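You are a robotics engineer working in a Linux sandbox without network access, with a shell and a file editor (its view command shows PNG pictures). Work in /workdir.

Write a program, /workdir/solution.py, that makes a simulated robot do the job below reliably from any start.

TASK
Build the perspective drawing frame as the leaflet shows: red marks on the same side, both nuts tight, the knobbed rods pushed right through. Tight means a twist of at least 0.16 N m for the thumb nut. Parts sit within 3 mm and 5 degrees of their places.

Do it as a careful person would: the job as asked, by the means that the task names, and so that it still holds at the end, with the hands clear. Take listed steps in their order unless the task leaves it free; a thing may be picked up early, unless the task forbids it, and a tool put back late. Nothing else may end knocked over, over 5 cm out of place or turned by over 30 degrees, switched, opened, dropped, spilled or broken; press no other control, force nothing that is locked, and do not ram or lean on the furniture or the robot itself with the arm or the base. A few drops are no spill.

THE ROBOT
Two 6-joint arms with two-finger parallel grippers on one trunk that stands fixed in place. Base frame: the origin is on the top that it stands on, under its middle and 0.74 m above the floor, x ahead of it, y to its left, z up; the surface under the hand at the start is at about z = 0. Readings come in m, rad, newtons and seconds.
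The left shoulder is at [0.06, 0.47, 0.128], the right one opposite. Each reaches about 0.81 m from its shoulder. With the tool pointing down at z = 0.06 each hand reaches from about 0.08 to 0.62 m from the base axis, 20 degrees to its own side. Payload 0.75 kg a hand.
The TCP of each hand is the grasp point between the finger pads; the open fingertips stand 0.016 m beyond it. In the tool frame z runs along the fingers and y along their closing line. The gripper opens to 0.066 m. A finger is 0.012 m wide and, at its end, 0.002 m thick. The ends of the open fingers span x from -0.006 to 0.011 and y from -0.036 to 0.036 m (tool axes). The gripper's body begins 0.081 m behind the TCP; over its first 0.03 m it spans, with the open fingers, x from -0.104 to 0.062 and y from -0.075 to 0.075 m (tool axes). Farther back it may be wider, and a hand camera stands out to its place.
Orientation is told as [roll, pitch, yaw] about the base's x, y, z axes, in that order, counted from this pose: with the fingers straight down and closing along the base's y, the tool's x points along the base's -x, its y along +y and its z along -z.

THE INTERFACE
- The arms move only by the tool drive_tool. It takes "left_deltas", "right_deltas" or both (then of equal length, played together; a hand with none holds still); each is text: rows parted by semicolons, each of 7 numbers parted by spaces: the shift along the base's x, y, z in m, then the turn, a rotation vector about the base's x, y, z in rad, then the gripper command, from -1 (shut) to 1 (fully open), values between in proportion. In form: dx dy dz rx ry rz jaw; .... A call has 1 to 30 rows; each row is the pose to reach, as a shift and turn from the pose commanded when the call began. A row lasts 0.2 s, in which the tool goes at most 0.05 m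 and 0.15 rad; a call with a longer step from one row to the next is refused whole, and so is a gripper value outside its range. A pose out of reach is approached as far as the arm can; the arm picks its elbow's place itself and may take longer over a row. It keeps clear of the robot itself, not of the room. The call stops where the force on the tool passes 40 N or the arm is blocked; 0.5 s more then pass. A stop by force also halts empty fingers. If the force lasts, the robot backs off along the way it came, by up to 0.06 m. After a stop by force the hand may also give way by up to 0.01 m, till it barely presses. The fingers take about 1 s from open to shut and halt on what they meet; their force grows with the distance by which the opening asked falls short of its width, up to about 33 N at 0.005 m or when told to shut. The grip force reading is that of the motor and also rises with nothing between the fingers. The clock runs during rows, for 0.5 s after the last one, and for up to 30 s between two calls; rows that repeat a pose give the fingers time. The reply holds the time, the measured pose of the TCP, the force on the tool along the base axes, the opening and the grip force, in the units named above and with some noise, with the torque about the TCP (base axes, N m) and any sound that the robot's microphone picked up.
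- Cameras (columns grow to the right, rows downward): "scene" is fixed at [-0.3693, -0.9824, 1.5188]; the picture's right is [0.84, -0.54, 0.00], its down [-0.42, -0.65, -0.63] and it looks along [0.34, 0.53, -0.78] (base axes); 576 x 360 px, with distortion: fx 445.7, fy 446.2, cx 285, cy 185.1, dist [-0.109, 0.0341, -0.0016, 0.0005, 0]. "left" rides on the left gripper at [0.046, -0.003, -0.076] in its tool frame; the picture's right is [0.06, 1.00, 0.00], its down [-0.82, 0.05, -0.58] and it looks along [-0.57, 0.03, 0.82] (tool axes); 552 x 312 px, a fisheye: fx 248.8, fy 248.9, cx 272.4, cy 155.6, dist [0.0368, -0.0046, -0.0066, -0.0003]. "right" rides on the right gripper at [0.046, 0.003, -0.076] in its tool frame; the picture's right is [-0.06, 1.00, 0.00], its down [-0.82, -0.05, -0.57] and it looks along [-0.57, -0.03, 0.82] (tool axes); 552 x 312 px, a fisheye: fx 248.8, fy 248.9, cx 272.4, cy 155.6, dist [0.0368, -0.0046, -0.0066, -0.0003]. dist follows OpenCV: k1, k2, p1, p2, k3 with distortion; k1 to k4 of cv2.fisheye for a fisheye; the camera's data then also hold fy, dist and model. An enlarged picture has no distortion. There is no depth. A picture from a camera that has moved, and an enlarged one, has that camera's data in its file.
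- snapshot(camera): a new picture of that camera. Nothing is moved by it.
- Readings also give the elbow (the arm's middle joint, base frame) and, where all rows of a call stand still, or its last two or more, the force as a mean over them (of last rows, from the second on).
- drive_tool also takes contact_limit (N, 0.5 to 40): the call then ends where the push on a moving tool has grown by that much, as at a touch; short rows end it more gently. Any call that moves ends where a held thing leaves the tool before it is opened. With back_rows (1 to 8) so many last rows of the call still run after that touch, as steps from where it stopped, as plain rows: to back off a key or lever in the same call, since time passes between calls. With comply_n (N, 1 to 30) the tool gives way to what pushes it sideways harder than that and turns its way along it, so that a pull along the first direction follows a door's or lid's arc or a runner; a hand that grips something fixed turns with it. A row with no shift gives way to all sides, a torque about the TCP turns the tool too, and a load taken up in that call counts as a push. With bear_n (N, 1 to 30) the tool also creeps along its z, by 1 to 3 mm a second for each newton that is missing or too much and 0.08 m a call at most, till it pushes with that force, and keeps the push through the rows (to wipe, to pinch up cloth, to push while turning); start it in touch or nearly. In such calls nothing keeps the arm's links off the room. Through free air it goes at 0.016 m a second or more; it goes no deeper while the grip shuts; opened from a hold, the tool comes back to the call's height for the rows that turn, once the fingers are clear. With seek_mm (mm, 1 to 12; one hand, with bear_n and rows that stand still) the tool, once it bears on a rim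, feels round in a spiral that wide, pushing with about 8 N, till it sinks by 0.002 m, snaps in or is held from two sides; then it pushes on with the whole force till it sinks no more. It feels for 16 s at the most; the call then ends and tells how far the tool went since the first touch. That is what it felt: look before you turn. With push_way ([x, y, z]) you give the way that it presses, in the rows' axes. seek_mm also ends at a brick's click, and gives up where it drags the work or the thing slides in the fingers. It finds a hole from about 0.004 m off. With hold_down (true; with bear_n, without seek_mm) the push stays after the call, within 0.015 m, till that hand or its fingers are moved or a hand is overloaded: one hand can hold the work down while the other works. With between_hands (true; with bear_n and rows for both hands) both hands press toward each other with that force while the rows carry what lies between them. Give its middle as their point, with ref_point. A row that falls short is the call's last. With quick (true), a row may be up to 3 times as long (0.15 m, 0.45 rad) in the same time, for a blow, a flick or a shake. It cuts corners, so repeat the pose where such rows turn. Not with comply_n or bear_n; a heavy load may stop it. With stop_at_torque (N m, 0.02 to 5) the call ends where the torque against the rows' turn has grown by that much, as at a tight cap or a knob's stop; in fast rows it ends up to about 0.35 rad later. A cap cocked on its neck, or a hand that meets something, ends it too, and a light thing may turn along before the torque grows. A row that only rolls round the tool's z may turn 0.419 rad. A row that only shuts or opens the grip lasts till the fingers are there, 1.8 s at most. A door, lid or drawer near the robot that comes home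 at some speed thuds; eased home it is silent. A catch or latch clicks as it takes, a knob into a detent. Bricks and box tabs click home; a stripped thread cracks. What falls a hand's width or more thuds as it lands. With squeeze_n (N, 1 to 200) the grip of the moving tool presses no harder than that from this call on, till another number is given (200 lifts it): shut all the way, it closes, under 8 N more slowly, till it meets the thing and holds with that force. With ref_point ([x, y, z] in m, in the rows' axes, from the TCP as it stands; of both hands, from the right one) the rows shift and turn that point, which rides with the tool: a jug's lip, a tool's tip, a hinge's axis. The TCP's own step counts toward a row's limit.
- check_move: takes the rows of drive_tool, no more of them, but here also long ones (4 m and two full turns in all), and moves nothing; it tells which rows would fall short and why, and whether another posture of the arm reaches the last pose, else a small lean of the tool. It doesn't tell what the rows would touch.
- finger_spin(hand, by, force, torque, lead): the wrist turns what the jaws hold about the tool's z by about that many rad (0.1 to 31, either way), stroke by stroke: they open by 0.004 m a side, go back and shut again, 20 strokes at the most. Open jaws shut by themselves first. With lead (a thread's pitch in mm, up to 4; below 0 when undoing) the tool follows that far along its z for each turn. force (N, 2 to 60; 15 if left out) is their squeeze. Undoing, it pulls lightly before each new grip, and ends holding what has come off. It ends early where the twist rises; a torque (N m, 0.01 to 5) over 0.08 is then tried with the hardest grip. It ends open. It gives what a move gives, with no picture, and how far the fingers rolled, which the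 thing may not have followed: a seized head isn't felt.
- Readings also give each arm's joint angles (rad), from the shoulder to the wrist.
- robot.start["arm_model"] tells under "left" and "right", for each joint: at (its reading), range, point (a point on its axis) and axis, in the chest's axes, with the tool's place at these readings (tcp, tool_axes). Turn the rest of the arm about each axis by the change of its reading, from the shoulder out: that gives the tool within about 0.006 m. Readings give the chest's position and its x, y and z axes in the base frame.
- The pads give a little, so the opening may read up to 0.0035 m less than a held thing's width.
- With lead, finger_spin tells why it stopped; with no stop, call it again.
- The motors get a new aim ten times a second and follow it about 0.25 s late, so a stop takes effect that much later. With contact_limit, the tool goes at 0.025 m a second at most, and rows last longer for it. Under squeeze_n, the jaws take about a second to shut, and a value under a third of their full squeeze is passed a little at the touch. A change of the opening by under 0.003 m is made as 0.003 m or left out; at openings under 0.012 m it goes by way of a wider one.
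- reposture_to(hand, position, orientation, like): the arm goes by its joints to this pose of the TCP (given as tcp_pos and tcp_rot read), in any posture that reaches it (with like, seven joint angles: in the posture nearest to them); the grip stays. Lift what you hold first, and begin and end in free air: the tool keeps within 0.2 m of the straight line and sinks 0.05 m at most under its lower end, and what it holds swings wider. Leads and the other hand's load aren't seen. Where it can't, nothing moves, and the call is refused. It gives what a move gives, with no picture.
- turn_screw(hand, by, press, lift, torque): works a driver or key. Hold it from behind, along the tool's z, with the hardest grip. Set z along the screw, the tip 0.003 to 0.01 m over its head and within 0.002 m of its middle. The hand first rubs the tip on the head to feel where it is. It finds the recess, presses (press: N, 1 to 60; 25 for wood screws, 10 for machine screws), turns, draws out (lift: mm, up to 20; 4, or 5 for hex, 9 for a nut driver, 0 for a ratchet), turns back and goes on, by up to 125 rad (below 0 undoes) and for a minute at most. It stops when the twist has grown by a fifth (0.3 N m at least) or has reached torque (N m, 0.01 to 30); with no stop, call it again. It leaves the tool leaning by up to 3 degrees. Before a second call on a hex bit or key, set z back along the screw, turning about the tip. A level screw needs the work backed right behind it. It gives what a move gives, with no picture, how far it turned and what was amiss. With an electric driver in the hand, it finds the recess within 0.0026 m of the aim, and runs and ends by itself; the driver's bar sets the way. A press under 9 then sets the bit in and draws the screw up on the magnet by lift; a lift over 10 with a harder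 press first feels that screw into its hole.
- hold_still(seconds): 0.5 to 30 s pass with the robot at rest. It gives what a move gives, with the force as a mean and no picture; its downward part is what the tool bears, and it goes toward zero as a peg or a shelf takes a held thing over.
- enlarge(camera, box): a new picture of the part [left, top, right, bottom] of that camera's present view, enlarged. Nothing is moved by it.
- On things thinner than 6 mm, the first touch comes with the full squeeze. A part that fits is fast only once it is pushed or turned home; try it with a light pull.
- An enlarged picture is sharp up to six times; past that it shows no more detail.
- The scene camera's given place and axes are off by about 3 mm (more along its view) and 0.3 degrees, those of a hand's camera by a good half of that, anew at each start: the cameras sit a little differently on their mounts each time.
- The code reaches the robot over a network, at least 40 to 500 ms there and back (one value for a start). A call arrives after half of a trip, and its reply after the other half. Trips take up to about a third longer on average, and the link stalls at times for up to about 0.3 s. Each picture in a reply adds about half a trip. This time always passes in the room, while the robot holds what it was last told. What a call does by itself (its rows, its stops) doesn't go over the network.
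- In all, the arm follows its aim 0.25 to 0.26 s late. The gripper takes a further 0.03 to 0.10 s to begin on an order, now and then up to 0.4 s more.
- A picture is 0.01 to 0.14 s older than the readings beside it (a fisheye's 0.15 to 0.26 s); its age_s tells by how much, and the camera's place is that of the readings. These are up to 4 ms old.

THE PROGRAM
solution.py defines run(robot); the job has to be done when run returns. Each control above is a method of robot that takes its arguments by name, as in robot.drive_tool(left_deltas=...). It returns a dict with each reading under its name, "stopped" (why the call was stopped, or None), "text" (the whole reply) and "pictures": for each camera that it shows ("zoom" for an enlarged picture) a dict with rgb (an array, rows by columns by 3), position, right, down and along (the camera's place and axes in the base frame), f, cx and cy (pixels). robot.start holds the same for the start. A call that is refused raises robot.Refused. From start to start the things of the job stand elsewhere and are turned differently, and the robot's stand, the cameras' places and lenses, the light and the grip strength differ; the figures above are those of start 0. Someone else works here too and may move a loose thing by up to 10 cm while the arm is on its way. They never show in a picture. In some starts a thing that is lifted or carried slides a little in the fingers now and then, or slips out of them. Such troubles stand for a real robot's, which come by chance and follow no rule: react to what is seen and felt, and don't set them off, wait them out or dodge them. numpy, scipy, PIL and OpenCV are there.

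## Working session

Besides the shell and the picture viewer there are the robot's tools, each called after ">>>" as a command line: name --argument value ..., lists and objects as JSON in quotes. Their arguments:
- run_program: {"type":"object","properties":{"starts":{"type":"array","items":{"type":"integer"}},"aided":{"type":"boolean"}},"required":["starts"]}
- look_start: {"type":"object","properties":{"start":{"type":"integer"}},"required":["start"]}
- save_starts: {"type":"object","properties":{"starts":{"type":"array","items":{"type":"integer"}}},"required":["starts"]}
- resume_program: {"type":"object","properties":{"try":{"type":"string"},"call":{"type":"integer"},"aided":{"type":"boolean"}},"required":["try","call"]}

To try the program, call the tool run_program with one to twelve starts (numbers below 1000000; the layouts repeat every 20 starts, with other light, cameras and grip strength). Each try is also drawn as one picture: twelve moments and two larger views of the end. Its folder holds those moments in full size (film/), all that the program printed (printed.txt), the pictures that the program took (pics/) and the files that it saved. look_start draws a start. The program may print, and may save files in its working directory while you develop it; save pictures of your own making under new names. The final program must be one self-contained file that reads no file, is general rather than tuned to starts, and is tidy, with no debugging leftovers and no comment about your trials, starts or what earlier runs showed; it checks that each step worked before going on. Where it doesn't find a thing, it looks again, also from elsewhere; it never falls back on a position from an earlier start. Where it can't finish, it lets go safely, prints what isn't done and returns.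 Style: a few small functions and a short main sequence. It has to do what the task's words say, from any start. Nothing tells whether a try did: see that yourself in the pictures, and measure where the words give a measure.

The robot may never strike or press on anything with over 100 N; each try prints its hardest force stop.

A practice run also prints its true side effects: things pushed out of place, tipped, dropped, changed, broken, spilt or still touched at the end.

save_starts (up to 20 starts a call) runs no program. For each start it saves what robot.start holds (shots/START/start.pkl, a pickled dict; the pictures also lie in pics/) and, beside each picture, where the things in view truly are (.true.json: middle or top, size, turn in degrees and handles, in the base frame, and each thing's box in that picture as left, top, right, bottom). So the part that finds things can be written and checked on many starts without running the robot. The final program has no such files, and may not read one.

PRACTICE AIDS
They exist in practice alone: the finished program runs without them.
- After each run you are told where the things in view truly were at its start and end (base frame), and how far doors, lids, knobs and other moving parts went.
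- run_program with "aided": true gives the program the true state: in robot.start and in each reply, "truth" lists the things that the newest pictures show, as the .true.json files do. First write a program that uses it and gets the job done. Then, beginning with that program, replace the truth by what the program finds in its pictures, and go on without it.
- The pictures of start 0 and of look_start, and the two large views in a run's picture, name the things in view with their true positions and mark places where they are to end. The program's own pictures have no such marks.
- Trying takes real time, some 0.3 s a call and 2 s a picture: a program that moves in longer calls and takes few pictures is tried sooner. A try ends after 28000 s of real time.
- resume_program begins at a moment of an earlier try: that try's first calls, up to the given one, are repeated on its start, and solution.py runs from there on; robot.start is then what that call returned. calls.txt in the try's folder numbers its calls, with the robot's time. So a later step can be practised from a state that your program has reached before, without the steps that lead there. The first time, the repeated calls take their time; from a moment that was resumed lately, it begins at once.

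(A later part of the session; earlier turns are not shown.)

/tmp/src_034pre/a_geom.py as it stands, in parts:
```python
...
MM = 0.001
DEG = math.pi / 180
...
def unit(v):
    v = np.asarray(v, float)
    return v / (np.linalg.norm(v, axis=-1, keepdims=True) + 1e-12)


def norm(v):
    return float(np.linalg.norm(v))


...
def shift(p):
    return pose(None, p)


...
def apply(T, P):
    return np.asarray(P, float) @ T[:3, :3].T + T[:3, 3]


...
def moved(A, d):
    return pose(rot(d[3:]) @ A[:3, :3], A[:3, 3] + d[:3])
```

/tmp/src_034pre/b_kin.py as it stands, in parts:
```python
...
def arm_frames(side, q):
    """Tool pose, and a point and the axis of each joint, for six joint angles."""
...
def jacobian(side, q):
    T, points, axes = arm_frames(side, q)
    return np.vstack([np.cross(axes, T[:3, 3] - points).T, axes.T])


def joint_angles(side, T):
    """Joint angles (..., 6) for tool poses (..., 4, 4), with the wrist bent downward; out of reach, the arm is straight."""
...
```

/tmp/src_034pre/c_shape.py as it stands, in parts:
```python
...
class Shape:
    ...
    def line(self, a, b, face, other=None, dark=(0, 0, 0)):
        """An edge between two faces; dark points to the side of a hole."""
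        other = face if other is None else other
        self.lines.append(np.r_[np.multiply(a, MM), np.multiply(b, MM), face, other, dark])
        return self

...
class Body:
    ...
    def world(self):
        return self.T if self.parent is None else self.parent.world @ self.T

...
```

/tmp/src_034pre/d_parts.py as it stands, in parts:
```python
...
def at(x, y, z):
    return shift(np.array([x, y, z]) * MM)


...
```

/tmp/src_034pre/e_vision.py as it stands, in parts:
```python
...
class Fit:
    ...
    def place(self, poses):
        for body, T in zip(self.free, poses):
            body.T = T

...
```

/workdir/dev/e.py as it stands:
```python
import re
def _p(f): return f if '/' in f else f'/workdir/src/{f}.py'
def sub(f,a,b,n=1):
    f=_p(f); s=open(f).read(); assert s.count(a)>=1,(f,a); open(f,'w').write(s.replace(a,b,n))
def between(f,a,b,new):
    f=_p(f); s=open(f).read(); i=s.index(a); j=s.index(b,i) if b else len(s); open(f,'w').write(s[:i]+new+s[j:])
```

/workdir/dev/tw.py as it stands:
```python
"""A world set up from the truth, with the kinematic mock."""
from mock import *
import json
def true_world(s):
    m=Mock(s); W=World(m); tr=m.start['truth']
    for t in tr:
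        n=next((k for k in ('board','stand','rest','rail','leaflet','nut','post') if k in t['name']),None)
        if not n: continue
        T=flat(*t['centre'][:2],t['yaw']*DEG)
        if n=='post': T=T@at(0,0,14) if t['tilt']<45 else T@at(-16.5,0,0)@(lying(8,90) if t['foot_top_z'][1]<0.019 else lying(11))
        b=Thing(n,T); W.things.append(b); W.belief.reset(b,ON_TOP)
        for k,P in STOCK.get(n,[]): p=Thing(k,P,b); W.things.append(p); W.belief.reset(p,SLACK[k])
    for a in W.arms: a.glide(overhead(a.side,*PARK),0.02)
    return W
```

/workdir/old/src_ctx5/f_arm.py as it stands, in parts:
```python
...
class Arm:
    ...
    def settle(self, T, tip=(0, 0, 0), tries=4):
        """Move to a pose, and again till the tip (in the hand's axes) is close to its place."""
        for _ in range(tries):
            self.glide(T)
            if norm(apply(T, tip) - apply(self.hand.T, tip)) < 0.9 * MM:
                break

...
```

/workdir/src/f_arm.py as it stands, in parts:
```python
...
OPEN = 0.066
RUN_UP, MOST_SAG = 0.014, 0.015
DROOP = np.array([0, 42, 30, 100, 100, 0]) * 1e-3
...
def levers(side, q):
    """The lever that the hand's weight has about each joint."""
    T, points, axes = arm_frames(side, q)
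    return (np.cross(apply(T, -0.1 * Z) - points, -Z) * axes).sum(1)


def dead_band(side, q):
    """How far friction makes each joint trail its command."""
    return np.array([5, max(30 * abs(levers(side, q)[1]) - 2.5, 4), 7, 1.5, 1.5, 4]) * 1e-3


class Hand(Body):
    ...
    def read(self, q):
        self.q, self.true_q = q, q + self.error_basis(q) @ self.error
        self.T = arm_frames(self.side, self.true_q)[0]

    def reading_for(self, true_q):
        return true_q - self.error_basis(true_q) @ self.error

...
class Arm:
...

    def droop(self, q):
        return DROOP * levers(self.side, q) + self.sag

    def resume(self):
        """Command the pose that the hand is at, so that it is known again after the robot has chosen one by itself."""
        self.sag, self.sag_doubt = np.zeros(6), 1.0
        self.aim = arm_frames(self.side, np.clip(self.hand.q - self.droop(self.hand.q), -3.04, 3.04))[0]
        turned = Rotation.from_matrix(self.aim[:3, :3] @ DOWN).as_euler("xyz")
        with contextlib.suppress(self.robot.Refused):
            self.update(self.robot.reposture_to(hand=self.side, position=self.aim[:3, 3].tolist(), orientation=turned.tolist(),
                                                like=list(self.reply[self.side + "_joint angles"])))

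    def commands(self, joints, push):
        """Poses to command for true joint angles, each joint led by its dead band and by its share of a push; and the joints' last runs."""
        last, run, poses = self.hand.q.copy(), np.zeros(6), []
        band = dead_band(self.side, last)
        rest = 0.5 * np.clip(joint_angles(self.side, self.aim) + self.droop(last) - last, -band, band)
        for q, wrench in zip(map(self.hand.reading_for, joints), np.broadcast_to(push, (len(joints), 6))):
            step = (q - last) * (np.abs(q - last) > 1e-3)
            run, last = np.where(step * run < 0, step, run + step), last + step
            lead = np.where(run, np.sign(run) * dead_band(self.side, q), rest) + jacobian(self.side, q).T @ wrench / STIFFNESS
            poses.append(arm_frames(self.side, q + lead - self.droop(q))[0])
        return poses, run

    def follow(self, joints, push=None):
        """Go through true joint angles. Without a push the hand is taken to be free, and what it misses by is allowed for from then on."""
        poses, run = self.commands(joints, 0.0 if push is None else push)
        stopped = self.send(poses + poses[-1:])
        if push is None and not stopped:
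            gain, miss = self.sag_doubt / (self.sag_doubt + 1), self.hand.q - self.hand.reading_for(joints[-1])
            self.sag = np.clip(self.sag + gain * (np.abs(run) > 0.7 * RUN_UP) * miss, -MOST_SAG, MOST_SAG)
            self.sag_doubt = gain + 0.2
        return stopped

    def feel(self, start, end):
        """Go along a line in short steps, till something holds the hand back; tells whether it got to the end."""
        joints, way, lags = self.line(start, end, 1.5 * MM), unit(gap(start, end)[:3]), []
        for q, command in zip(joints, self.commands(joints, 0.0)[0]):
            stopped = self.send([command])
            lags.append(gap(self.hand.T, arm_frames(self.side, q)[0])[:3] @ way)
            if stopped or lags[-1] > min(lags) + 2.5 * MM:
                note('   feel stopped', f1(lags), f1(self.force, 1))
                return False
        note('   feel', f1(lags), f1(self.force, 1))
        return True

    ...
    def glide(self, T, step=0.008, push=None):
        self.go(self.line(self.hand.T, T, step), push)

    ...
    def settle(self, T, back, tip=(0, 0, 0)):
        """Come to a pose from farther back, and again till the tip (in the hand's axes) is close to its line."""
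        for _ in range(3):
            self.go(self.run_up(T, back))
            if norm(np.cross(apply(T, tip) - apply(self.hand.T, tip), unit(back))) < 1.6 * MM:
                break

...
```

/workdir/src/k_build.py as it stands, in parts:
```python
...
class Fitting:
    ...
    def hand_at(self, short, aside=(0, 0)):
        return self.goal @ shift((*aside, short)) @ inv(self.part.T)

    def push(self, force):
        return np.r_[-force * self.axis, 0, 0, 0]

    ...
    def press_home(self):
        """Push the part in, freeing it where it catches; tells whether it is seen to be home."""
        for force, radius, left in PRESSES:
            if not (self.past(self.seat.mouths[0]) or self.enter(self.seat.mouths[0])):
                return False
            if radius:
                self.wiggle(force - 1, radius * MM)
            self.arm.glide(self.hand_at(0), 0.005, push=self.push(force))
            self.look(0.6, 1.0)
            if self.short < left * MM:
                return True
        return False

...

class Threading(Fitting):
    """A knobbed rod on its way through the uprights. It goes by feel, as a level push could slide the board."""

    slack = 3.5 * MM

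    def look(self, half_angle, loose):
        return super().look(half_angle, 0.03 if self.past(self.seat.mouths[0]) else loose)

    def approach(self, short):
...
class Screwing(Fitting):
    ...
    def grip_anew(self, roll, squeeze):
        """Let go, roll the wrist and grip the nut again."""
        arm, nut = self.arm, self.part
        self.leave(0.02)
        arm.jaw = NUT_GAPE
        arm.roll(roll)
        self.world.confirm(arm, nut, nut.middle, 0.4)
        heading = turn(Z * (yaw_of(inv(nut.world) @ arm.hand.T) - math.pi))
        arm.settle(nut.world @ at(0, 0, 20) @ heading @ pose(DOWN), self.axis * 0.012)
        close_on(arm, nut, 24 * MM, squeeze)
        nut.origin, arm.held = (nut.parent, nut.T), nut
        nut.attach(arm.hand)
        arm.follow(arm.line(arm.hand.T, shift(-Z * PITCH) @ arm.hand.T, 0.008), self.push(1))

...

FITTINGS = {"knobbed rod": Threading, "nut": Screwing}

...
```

```bash
cd /workdir; cat > /tmp/ed.py <<'EOF'
exec(open('/workdir/dev/e.py').read())
sub('f_arm','RUN_UP, MOST_SAG = 0.014, 0.015','RUN_UP, MOST_SAG = 0.014, np.repeat([7 * MM, 1.5 * DEG], 3)')
between('f_arm','    def droop(self, q):','    def resume(self):','')
sub('f_arm','self.hand.q - self.droop(self.hand.q)','self.hand.q - droop(self.side, self.hand.q)')
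sub('f_arm','joint_angles(self.side, self.aim) + self.droop(last) - last','joint_angles(self.side, moved(self.aim, self.sag)) + droop(self.side, last) - last')
sub('f_arm','poses.append(arm_frames(self.side, q + lead - self.droop(q))[0])','poses.append(moved(arm_frames(self.side, q + lead - droop(self.side, q))[0], -self.sag))')
sub('f_arm','''            gain, miss = self.sag_doubt / (self.sag_doubt + 1), self.hand.q - self.hand.reading_for(joints[-1])
            self.sag = np.clip(self.sag + gain * (np.abs(run) > 0.7 * RUN_UP) * miss, -MOST_SAG, MOST_SAG)
''','''            gain, miss = self.sag_doubt / (self.sag_doubt + 1), (self.hand.true_q - joints[-1]) * (np.abs(run) > 0.7 * RUN_UP)
            self.sag = np.clip(self.sag + gain * jacobian(self.side, joints[-1]) @ miss, -MOST_SAG, MOST_SAG)
''')
sub('f_arm','''def dead_band(side, q):''','''def droop(side, q):
    """How far the hand's weight bends each joint."""
    return DROOP * levers(side, q)


def dead_band(side, q):''')
sub('f_arm','''            if norm(np.cross(apply(T, tip) - apply(self.hand.T, tip), unit(back))) < 1.6 * MM:
''','''            miss = apply(T, tip) - apply(self.hand.T, tip)
            if norm(np.cross(miss, unit(back))) < 1.6 * MM and abs(miss @ unit(back)) < 2.2 * MM:
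''')
sub('f_arm','till the tip (in the hand\'s axes) is close to its line.','till the tip (in the hand\'s axes) is close to its place.')
sub('f_arm','lags[-1] > min(lags) + 2.5 * MM','lags[-1] > min(lags) + 2.8 * MM')
sub('k_build','''    def push(self, force):
        return''','''    def hand_home(self):
        return self.hand_at(0)

    def push(self, force):
        return''')
sub('k_build','self.arm.glide(self.hand_at(0), 0.005, push=self.push(force))','self.arm.glide(self.hand_home(), 0.005, push=self.push(force))')
sub('k_build','''class Threading(Fitting):''','''class Planting(Fitting):
    """A plain rod on its way into its loose hole. Slid down along one wall, it stays upright enough for the rail to catch it."""

    def hand_home(self):
        return shift(3 * MM * self.seat.parent.world[:3, 1]) @ self.hand_at(0)


class Threading(Fitting):''')
sub('k_build','FITTINGS = {"knobbed rod"','FITTINGS = {"rod": Planting, "knobbed rod"')
sub('k_build','at(0, 0, 20) @ heading','at(0, 0, 20.5) @ heading')
EOF
python3 /tmp/ed.py; dev/mk.sh dev/trace.py; grep -n "droop" src/*.py dev/trace.py dev/mock.py | cut -c1-140; sed -n 1,156p src/c_shape.py | grep -n "def \|class " ; W=150 dev/tr.sh 034_start302 25 66 | grep "found leaflet\|closer leaf"; W=150 dev/tr.sh 034_start315 30 70 | grep "found post\|closer post"
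```

```text
src/f_arm.py:21:def droop(side, q):
src/f_arm.py:141:        self.aim = arm_frames(self.side, np.clip(self.hand.q - droop(self.side, self.hand.q), -3.04, 3.04))[0]
src/f_arm.py:151:        rest = 0.5 * np.clip(joint_angles(self.side, moved(self.aim, self.sag)) + droop(self.side, last) - last, -band, ban
src/f_arm.py:156:            poses.append(moved(arm_frames(self.side, q + lead - droop(self.side, q))[0], -self.sag))
5:class Shape:
8:    def __init__(self):
11:    def solid(self, points):
21:    def add(self, other, T):
31:    def line(self, a, b, face, other=None, dark=(0, 0, 0)):
37:    def block(self, lo, hi):
40:    def box(self, lo, hi, skip=lambda mid: False):
51:    def outline(self, points, face, hole=False, walls=False):
60:    def slot(self, x, y, z, wide, deep):
64:    def ring(self, mid, face, radius, hole=False, walls=False):
67:    def tube(self, a, b, ra, rb=None):
73:    def edges(self, eye):
91:    def hides(self, eye, points, margin):
108:    def bounds(self):
111:    def distance(self, points, cap):
120:    def apart(self, other, T, cap):
125:def circle(mid, axis, radius, count, grow=1.0):
132:class Body:
137:    def __init__(self, name, shape=None, T=None, parent=None):
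142:    def world(self):
145:    def chain(self):
148:    def attach(self, parent):
152:    def rates(self):
155:    def correct(self, change):
[30 51s]    found leaflet [(-44, '(555.2 47.7 0.0)')]
[34 91s] closer leaflet (555.2 47.7 0.0) 0
[66 201s]    found leaflet []
[40 131s]    found post [(26, '(345.3 416.4 7.9)'), (13, '(367.8 457.4 7.9)')]
[43 158s] closer post (340.2 415.0 7.7) -8
[45 160s] closer post (362.0 455.4 7.6) -27
[70 222s]    found post [(76, '(345.5 416.5 7.9)'), (81, '(350.0 404.5 8.0)'), (19, '(368.0 457.5 7.9)')]
```

```bash
cd /workdir; cat src/c_shape.py
```

```text
# ---------------------------------------------------------------- shapes

class Shape:
    """Edges and solids of a rigid part, built from measures in millimetres."""

    def __init__(self):
        self.lines, self.tubes, self.solids, self.corners, self.skin = [], [], [], [], np.zeros((0, 3))

    def solid(self, points):
        points = np.array(points, float) * MM
        hull = ConvexHull(points)
        self.corners.append(points)
        self.solids.append(np.unique(hull.equations.round(7), axis=0))
        ribs = points[np.unique(np.sort(hull.simplices[:, [0, 1, 1, 2, 2, 0]].reshape(-1, 2)), axis=0)]
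        skin = np.vstack([points] + [np.linspace(a, b, int(norm(b - a) / 0.006) + 2) for a, b in ribs])
        self.skin = np.vstack([self.skin, skin[np.unique(np.round(skin / 0.004), axis=0, return_index=True)[1]]])
        return self

    def add(self, other, T):
        """Take in another shape that stands at this pose."""
        R = T[:3, :3]
        self.lines += [np.r_[apply(T, l[:6].reshape(2, 3)).ravel(), (l[6:].reshape(3, 3) @ R.T).ravel()] for l in other.lines]
        self.tubes += [np.r_[apply(T, t[:6].reshape(2, 3)).ravel(), t[6:]] for t in other.tubes]
        self.corners += [apply(T, points) for points in other.corners]
        self.solids += [planes @ inv(T) for planes in other.solids]
        self.skin = np.vstack([self.skin, apply(T, other.skin)])
        return self

    def line(self, a, b, face, other=None, dark=(0, 0, 0)):
        """An edge between two faces; dark points to the side of a hole."""
        other = face if other is None else other
        self.lines.append(np.r_[np.multiply(a, MM), np.multiply(b, MM), face, other, dark])
        return self

    def block(self, lo, hi):
        return self.solid(list(itertools.product(*zip(lo, hi))))

    def box(self, lo, hi, skip=lambda mid: False):
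        self.block(lo, hi)
        for k, (s, t) in itertools.product(range(3), itertools.product((0, 1), repeat=2)):
            i, j = (k + 1) % 3, (k + 2) % 3
            a, b = np.array(lo, float), np.array(hi, float)
            a[i] = b[i] = (lo, hi)[s][i]
            a[j] = b[j] = (lo, hi)[t][j]
            if not skip((a + b) / 2):
                self.line(a, b, np.eye(3)[i] * (2 * s - 1), np.eye(3)[j] * (2 * t - 1))
        return self

    def outline(self, points, face, hole=False, walls=False):
        points = np.array(points, float)
        mid = points.mean(0)
        for a, b in zip(points, np.roll(points, -1, 0)):
            inward = unit(np.cross(face, b - a))
            inward *= np.sign(inward @ (mid - a))
            self.line(a, b, face, -inward if walls else None, inward * hole)
        return self

    def slot(self, x, y, z, wide, deep):
        corners = [(x + i * wide / 2, y + j * deep / 2, z) for i, j in ((-1, -1), (1, -1), (1, 1), (-1, 1))]
        return self.outline(corners, Z, hole=True)

    def ring(self, mid, face, radius, hole=False, walls=False):
        return self.outline(circle(mid, face, radius, 16, 1.013), face, hole, walls)

    def tube(self, a, b, ra, rb=None):
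        rb = ra if rb is None else rb
        axis = unit(np.subtract(b, a))
        self.tubes.append(np.r_[a, b, ra, rb] * MM)
        return self.solid(np.vstack([circle(a, axis, ra, 10), circle(b, axis, rb, 10)]))

    def edges(self, eye):
        """The lines that face a camera at eye, with the outlines of round bodies."""
        found = list(self.lines)
        for tube in self.tubes:
            a, b, ra, rb = tube[:3], tube[3:6], tube[6], tube[7]
            axis = unit(b - a)
            off = eye - a - axis * ((eye - a) @ axis)
            c = (ra + (rb - ra) * ((eye - a) @ axis) / norm(b - a)) / max(norm(off), 1e-6)
            if abs(c) < 0.8:
                for side in (-1, 1):
                    n = unit(off) * c + side * math.sqrt(1 - c * c) * unit(np.cross(axis, off))
                    look = unit(eye - a)
                    found.append(np.r_[a + n * ra, b + n * rb, look, look, 0, 0, 0])
        found = np.array(found).reshape(-1, 15)
        look = unit(eye - (found[:, :3] + found[:, 3:6]) / 2)
        facing = np.maximum((found[:, 6:9] * look).sum(1), (found[:, 9:12] * look).sum(1))
        return found[facing > 0.12]

    def hides(self, eye, points, margin):
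        """Which of the points lie behind this shape, seen from eye."""
        hidden = np.zeros(len(points), bool)
        rays = points - eye
        for planes in self.solids:
            start = planes[:, :3] @ eye + planes[:, 3] - margin
            if start.max() < 0:
                continue
            rate = rays @ planes[:, :3].T
            rate[np.abs(rate) < 1e-12] = 1e-12
            t = -start / rate
            enter = np.where(rate < 0, t, 0).max(1)
            leave = np.where(rate > 0, t, 1).min(1)
            hidden |= np.maximum(enter, 0) < np.minimum(leave, 1)
        return hidden

    def bounds(self):
        return np.array([[f(points, 0) for points in self.corners] for f in (np.min, np.max)])

    def distance(self, points, cap):
        """About how far the nearest of the points is from the solids, up to cap; below zero inside."""
        lo, hi = self.bounds[0] - cap, self.bounds[1] + cap
        points = points[((points > lo.min(0)) & (points < hi.max(0))).all(1)]
        if len(points):
            for k in np.flatnonzero(((lo < points.max(0)) & (hi > points.min(0))).all(1)):
                cap = min(cap, (self.solids[k][:, :3] @ points.T + self.solids[k][:, 3:]).max(0).min())
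        return cap

    def apart(self, other, T, cap):
        """About how far this shape is from another that stands at this pose."""
        return other.distance(apply(inv(T), self.skin), self.distance(apply(T, other.skin), cap))


def circle(mid, axis, radius, count, grow=1.0):
    u = unit(np.cross(axis, X if abs(axis[0]) < 0.9 else Y))
    v = np.cross(axis, u)
    t = np.arange(count)[:, None] * 2 * math.pi / count
    return np.asarray(mid, float) + radius * grow * (np.cos(t) * u + np.sin(t) * v)


class Body:
    """Something with a pose, in the world or riding on a parent."""

    jitter = np.zeros((6, 6))

    def __init__(self, name, shape=None, T=None, parent=None):
        self.name, self.shape, self.parent = name, shape, parent
        self.T = np.eye(4) if T is None else T

    @property
    def world(self):
        return self.T if self.parent is None else self.parent.world @ self.T

    def chain(self):
        return [self] + (self.parent.chain() if self.parent else [])

    def attach(self, parent):
        self.T = self.world if parent is None else inv(parent.world) @ self.world
        self.parent = parent

    def rates(self):
        return np.eye(6)

    def correct(self, change):
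        self.T = self.T @ twist(change)
```

```bash
cd /workdir; ls; wc -l src/*.py; cat dev/mk.sh; cat dev/bo.sh
```

```text
__pycache__
dev
old
pics
runs
shots
solution.py
src
start0
v
    93 src/a_geom.py
    71 src/b_kin.py
   156 src/c_shape.py
   150 src/d_parts.py
   364 src/e_vision.py
   236 src/f_arm.py
    70 src/g_room.py
   238 src/h_world.py
   128 src/i_carry.py
   173 src/j_board.py
   460 src/k_build.py
    41 src/l_check.py
    96 src/m_main.py
  2276 total
#!/bin/bash
cd /workdir; cat src/[a-y]_*.py dev/log.py "$@" > solution.py; python3 -m py_compile solution.py
#!/bin/bash
# bo.sh RUN: troubles and outcome of each start of a batch
cd /workdir; for d in runs/$1*; do echo "== $d $(cat $d/printed.txt | head -3 | cut -c1-150)"; grep "TROUBLE\|GONE\|NOT FOUND\|Error\|TOO HIGH\|REFUSED\|OUT OF\|push_home [^k]\|left the tool" $d/trace.txt | awk '{k=$1; if(k!=l)print; l=k}' | cut -c1-${W:-125} | head -${N:-6}; done
```

```bash
cd /workdir; cat src/f_arm.py
```

```text
# ---------------------------------------------------------------- one arm

OPEN = 0.066
RUN_UP, MOST_SAG = 0.014, np.repeat([7 * MM, 1.5 * DEG], 3)
DROOP = np.array([0, 42, 30, 100, 100, 0]) * 1e-3
STIFFNESS = np.array([82.0, 205.0, 236.0, 54.0, 68.0, 23.0])


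class Trouble(Exception):
    """A step did not work out."""


def levers(side, q):
    """The lever that the hand's weight has about each joint."""
    T, points, axes = arm_frames(side, q)
    return (np.cross(apply(T, -0.1 * Z) - points, -Z) * axes).sum(1)


def droop(side, q):
    """How far the hand's weight bends each joint."""
    return DROOP * levers(side, q)


def dead_band(side, q):
    """How far friction makes each joint trail its command."""
    return np.array([5, max(30 * abs(levers(side, q)[1]) - 2.5, 4), 7, 1.5, 1.5, 4]) * 1e-3


class Hand(Body):
    """The true pose of a hand, from its joint readings and from what these are off by."""

    jitter = spread(0.15, 0.03)

    def __init__(self, side):
        super().__init__(side + " hand")
        self.side, self.error, self.q = side, np.zeros(10), np.zeros(6)

    def error_basis(self, q):
        """Joint errors for each unknown: six offsets, and sag in step with the hand's weight."""
        load = levers(self.side, q) / (1, 0.4, 0.3, 0.1, 0.1, 1)
        return np.hstack([np.eye(6), np.diag(load)[:, 1:5]])

    def read(self, q):
        self.q, self.true_q = q, q + self.error_basis(q) @ self.error
        self.T = arm_frames(self.side, self.true_q)[0]

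    def reading_for(self, true_q):
        return true_q - self.error_basis(true_q) @ self.error

    def rates(self):
        R = self.T[:3, :3]
        return block_diag(R.T, R.T) @ jacobian(self.side, self.true_q) @ self.error_basis(self.q)

    def correct(self, change):
        self.error = self.error + change
        self.read(self.q)


class Arm:
    """Drives one arm, allowing for the friction and softness of its joints."""

    def __init__(self, robot, side, belief):
        self.robot, self.side, self.belief = robot, side, belief
        self.hand, self.sag_doubt, self.stopped = Hand(side), 0.0, None
        mount = inv(read_pose(robot.start, side)) @ camera_pose(robot.start["pictures"][side])
        self.camera = Body("camera", T=mount, parent=self.hand)
        belief.reset(self.hand, np.diag(np.array([1.5, 1.5, 1.5, 2, 2, 2, 0.8, 0.8, 0.8, 0.8]) * DEG) ** 2)
        belief.reset(self.camera, spread(2, 0.2))
        self.jaw, self.held = OPEN, None
        self.hand.read(read_joints(robot.start, side))
        self.update(robot.start)
        self.resume()

    def update(self, reply):
        self.reply, self.opening = reply, reply[self.side + "_opening"]
        self.force = np.array(reply[self.side + "_force"], float)
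        q = read_joints(reply, self.side)
        travel = norm(q - self.hand.q)
        self.belief.loosen(self.hand, np.diag([1] * 6 + [0] * 4) * (0.12 * DEG) ** 2 * (travel + 0.01))
        self.sag_doubt += 10 * travel
        self.hand.read(q)
        self.hand.shape = hand_shape(round(self.opening / MM * 2) / 2)

    @property
    def holding(self):
        return self.held is not None and self.opening > 0.0015

    def joints_for(self, T):
        """Joint angles for a pose; at the joints' limits, those that bring the hand, or what it holds, closest to it."""
        error, point = self.hand.true_q - self.hand.q, self.held.T if self.held else np.eye(4)
        low, high = JOINT_LOW + np.maximum(error, 0) + 0.02, JOINT_HIGH + np.minimum(error, 0) - 0.02
        q = joint_angles(self.side, T)
        if (np.clip(q, low, high) == q).all():
            return q
        nearest = least_squares(lambda q: gap(arm_frames(self.side, q)[0] @ point, T @ point) * np.repeat([1, 0.05], 3),
                                np.clip(q, low, high), bounds=(low, high))
        if norm(nearest.fun) > 0.012:
            raise Trouble(f"a pose is out of the {self.side} arm's reach")
        return nearest.x

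    def play(self, rows, **options):
        text = "; ".join(" ".join(f"{v:.5f}" for v in (*row, self.jaw / OPEN * 2 - 1)) for row in rows)
        self.update(self.robot.drive_tool(**{self.side + "_deltas": text}, **options))
        self.aim, self.stopped = moved(self.aim, rows[-1]), self.reply["stopped"]
        if self.stopped or "out of reach" in self.reply["text"]:
            self.resume()
        return self.stopped

    def send(self, poses, **options):
        """Play commanded poses, in as many calls as they need. Returns why it stopped, if it did."""
        rows, last = [], self.aim
        for T in poses:
            d = gap(last, T)
            count = int(max(norm(d[:3]) / 0.045, norm(d[3:]) / 0.14)) + 1
            rows += [moved(last, d * (k + 1) / count) for k in range(count)]
            last = T
        for first in range(0, len(rows), 30):
            if self.play([gap(self.aim, T) for T in rows[first:first + 30]], **options):
                break
        return self.stopped

    def roll(self, by, step=0.4, **options):
        """Turn the hand about its own z. Returns why it stopped, if it did."""
        angles = np.r_[np.linspace(0, by, int(abs(by) / step) + 2)[1:], by]
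        return self.play([np.r_[0, 0, 0, self.aim[:3, 2] * a] for a in angles], **options)

    @property
    def rolled(self):
        return SIDE[self.side] * self.hand.q[5]

    @property
    def twist(self):
        """The torque with which the hand turns about its z, the wrist's friction included."""
        return -float(self.hand.T[:3, 2] @ self.reply[self.side + "_torque"])

    def resume(self):
        """Command the pose that the hand is at, so that it is known again after the robot has chosen one by itself."""
        self.sag, self.sag_doubt = np.zeros(6), 1.0
        self.aim = arm_frames(self.side, np.clip(self.hand.q - droop(self.side, self.hand.q), -3.04, 3.04))[0]
        turned = Rotation.from_matrix(self.aim[:3, :3] @ DOWN).as_euler("xyz")
        with contextlib.suppress(self.robot.Refused):
            self.update(self.robot.reposture_to(hand=self.side, position=self.aim[:3, 3].tolist(), orientation=turned.tolist(),
                                                like=list(self.reply[self.side + "_joint angles"])))

    def commands(self, joints, push):
        """Poses to command for true joint angles, each joint led by its dead band and by its share of a push; and the joints' last runs."""
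        last, run, poses = self.hand.q.copy(), np.zeros(6), []
        band = dead_band(self.side, last)
        rest = 0.5 * np.clip(joint_angles(self.side, moved(self.aim, self.sag)) + droop(self.side, last) - last, -band, band)
        for q, wrench in zip(map(self.hand.reading_for, joints), np.broadcast_to(push, (len(joints), 6))):
            step = (q - last) * (np.abs(q - last) > 1e-3)
            run, last = np.where(step * run < 0, step, run + step), last + step
            lead = np.where(run, np.sign(run) * dead_band(self.side, q), rest) + jacobian(self.side, q).T @ wrench / STIFFNESS
            poses.append(moved(arm_frames(self.side, q + lead - droop(self.side, q))[0], -self.sag))
        return poses, run

    def follow(self, joints, push=None):
        """Go through true joint angles. Without a push the hand is taken to be free, and what it misses by is allowed for from then on."""
        poses, run = self.commands(joints, 0.0 if push is None else push)
        stopped = self.send(poses + poses[-1:])
        if push is None and not stopped:
            gain, miss = self.sag_doubt / (self.sag_doubt + 1), (self.hand.true_q - joints[-1]) * (np.abs(run) > 0.7 * RUN_UP)
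            self.sag = np.clip(self.sag + gain * jacobian(self.side, joints[-1]) @ miss, -MOST_SAG, MOST_SAG)
            self.sag_doubt = gain + 0.2
        return stopped

    def feel(self, start, end):
        """Go along a line in short steps, till something holds the hand back; tells whether it got to the end."""
        joints, way, lags = self.line(start, end, 1.5 * MM), unit(gap(start, end)[:3]), []
        for q, command in zip(joints, self.commands(joints, 0.0)[0]):
            stopped = self.send([command])
            lags.append(gap(self.hand.T, arm_frames(self.side, q)[0])[:3] @ way)
            if stopped or lags[-1] > min(lags) + 2.8 * MM:
                note('   feel stopped', f1(lags), f1(self.force, 1))
                return False
        note('   feel', f1(lags), f1(self.force, 1))
        return True

    def line(self, start, end, step):
        """Joint angles along a straight way that ends gently."""
        d = gap(start, end)
        count = int(max(norm(d[:3]) / step, norm(d[3:]) / (4 * step))) + 1
        return [self.joints_for(moved(start, d * k / count)) for k in (*range(1, count), count - 0.3, count)]

    def go(self, joints, push=None):
        """A move that has to go through."""
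        stopped = self.follow(joints, push)
        if stopped:
            raise Trouble(f"the {self.side} arm was stopped: {stopped}")

    def glide(self, T, step=0.008, push=None):
        self.go(self.line(self.hand.T, T, step), push)

    def run_up(self, T, back):
        """Joint angles that lead to a pose from a shift farther back, such that no joint has to start from rest at the end."""
        goal = self.joints_for(T)
        run = goal - self.joints_for(shift(back) @ T)
        run = np.where(run > -1e-3, np.maximum(run, RUN_UP), np.minimum(run, -RUN_UP))
        return self.line(self.hand.T, shift(back) @ T, 0.01) + [goal - run * share for share in (1, 1, 0.65, 0.3, 0.1, 0)]

    def settle(self, T, back, tip=(0, 0, 0)):
        """Come to a pose from farther back, and again till the tip (in the hand's axes) is close to its place."""
        for _ in range(3):
            self.go(self.run_up(T, back))
            miss = apply(T, tip) - apply(self.hand.T, tip)
            if norm(np.cross(miss, unit(back))) < 1.6 * MM and abs(miss @ unit(back)) < 2.2 * MM:
                break

    def rise(self, height):
        """Go up to this height, drawing in toward the shoulder as far as the reach asks."""
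        up = shift(Z * max(height - self.hand.T[2, 3], 0)) @ self.hand.T
        inward = (shoulder(self.side) - up[:3, 3]) * (1, 1, 0)
        poses = [shift(inward * share) @ up for share in np.arange(0, 0.5, 0.05)]
        self.glide(next((T for T in poses if within_limits(joint_angles(self.side, T), 0.1)), self.hand.T), 0.02)

    def relax(self):
        """Stop pressing on whatever the hand touches."""
        self.follow([self.hand.true_q], np.zeros(6))

    def grip(self, width, **options):
        self.jaw = float(np.clip(width, 0, OPEN))
        self.send([self.aim], **options)

    def picture(self, point, half_angle):
        """An enlarged picture from the hand's camera toward a point."""
        ray = unit(apply(inv(self.camera.world), point))
        lens = self.robot.start["pictures"][self.side]
        height, width = lens["rgb"].shape[:2]
        u, v = unit(ray[:2]) * angle(ray, Z) * lens["f"] + (lens["cx"], lens["cy"])
        half = half_angle * lens["f"]
        u, v = np.clip(u, half, width - half), np.clip(v, 4, height - 4)
        tall = min(half, v, height - v)
        box = [int(round(k)) for k in (u - half, v - tall, u + half, v + tall)]
        return View(self.robot.enlarge(camera=self.side, box=box)["pictures"]["zoom"], self.camera)
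```

```bash
cd /workdir; dev/mk.sh dev/trace.py; cd dev; (time OMP_NUM_THREADS=1 timeout 500 python3 p1.py 1) 2>&1 | tail -15 | cut -c1-200
```

```text
1 rai:r0/2.8 >(70,-150,0) B(225,28,-92) 7s upr:l16/0.6 upr:l0/0.0 rod:l8/0.1 rod:l0/0.0 rod:l0/0.0 rai:r-12/2.1 nut:r0/2.1 nut:r0/2.1 >(190,-0,25) nut:l0/2.1 kno:r-60/5.6 kno:r-70/1.3 kno:r-45/2.1 pos

real	0m51.774s
user	0m51.499s
sys	0m0.129s
```

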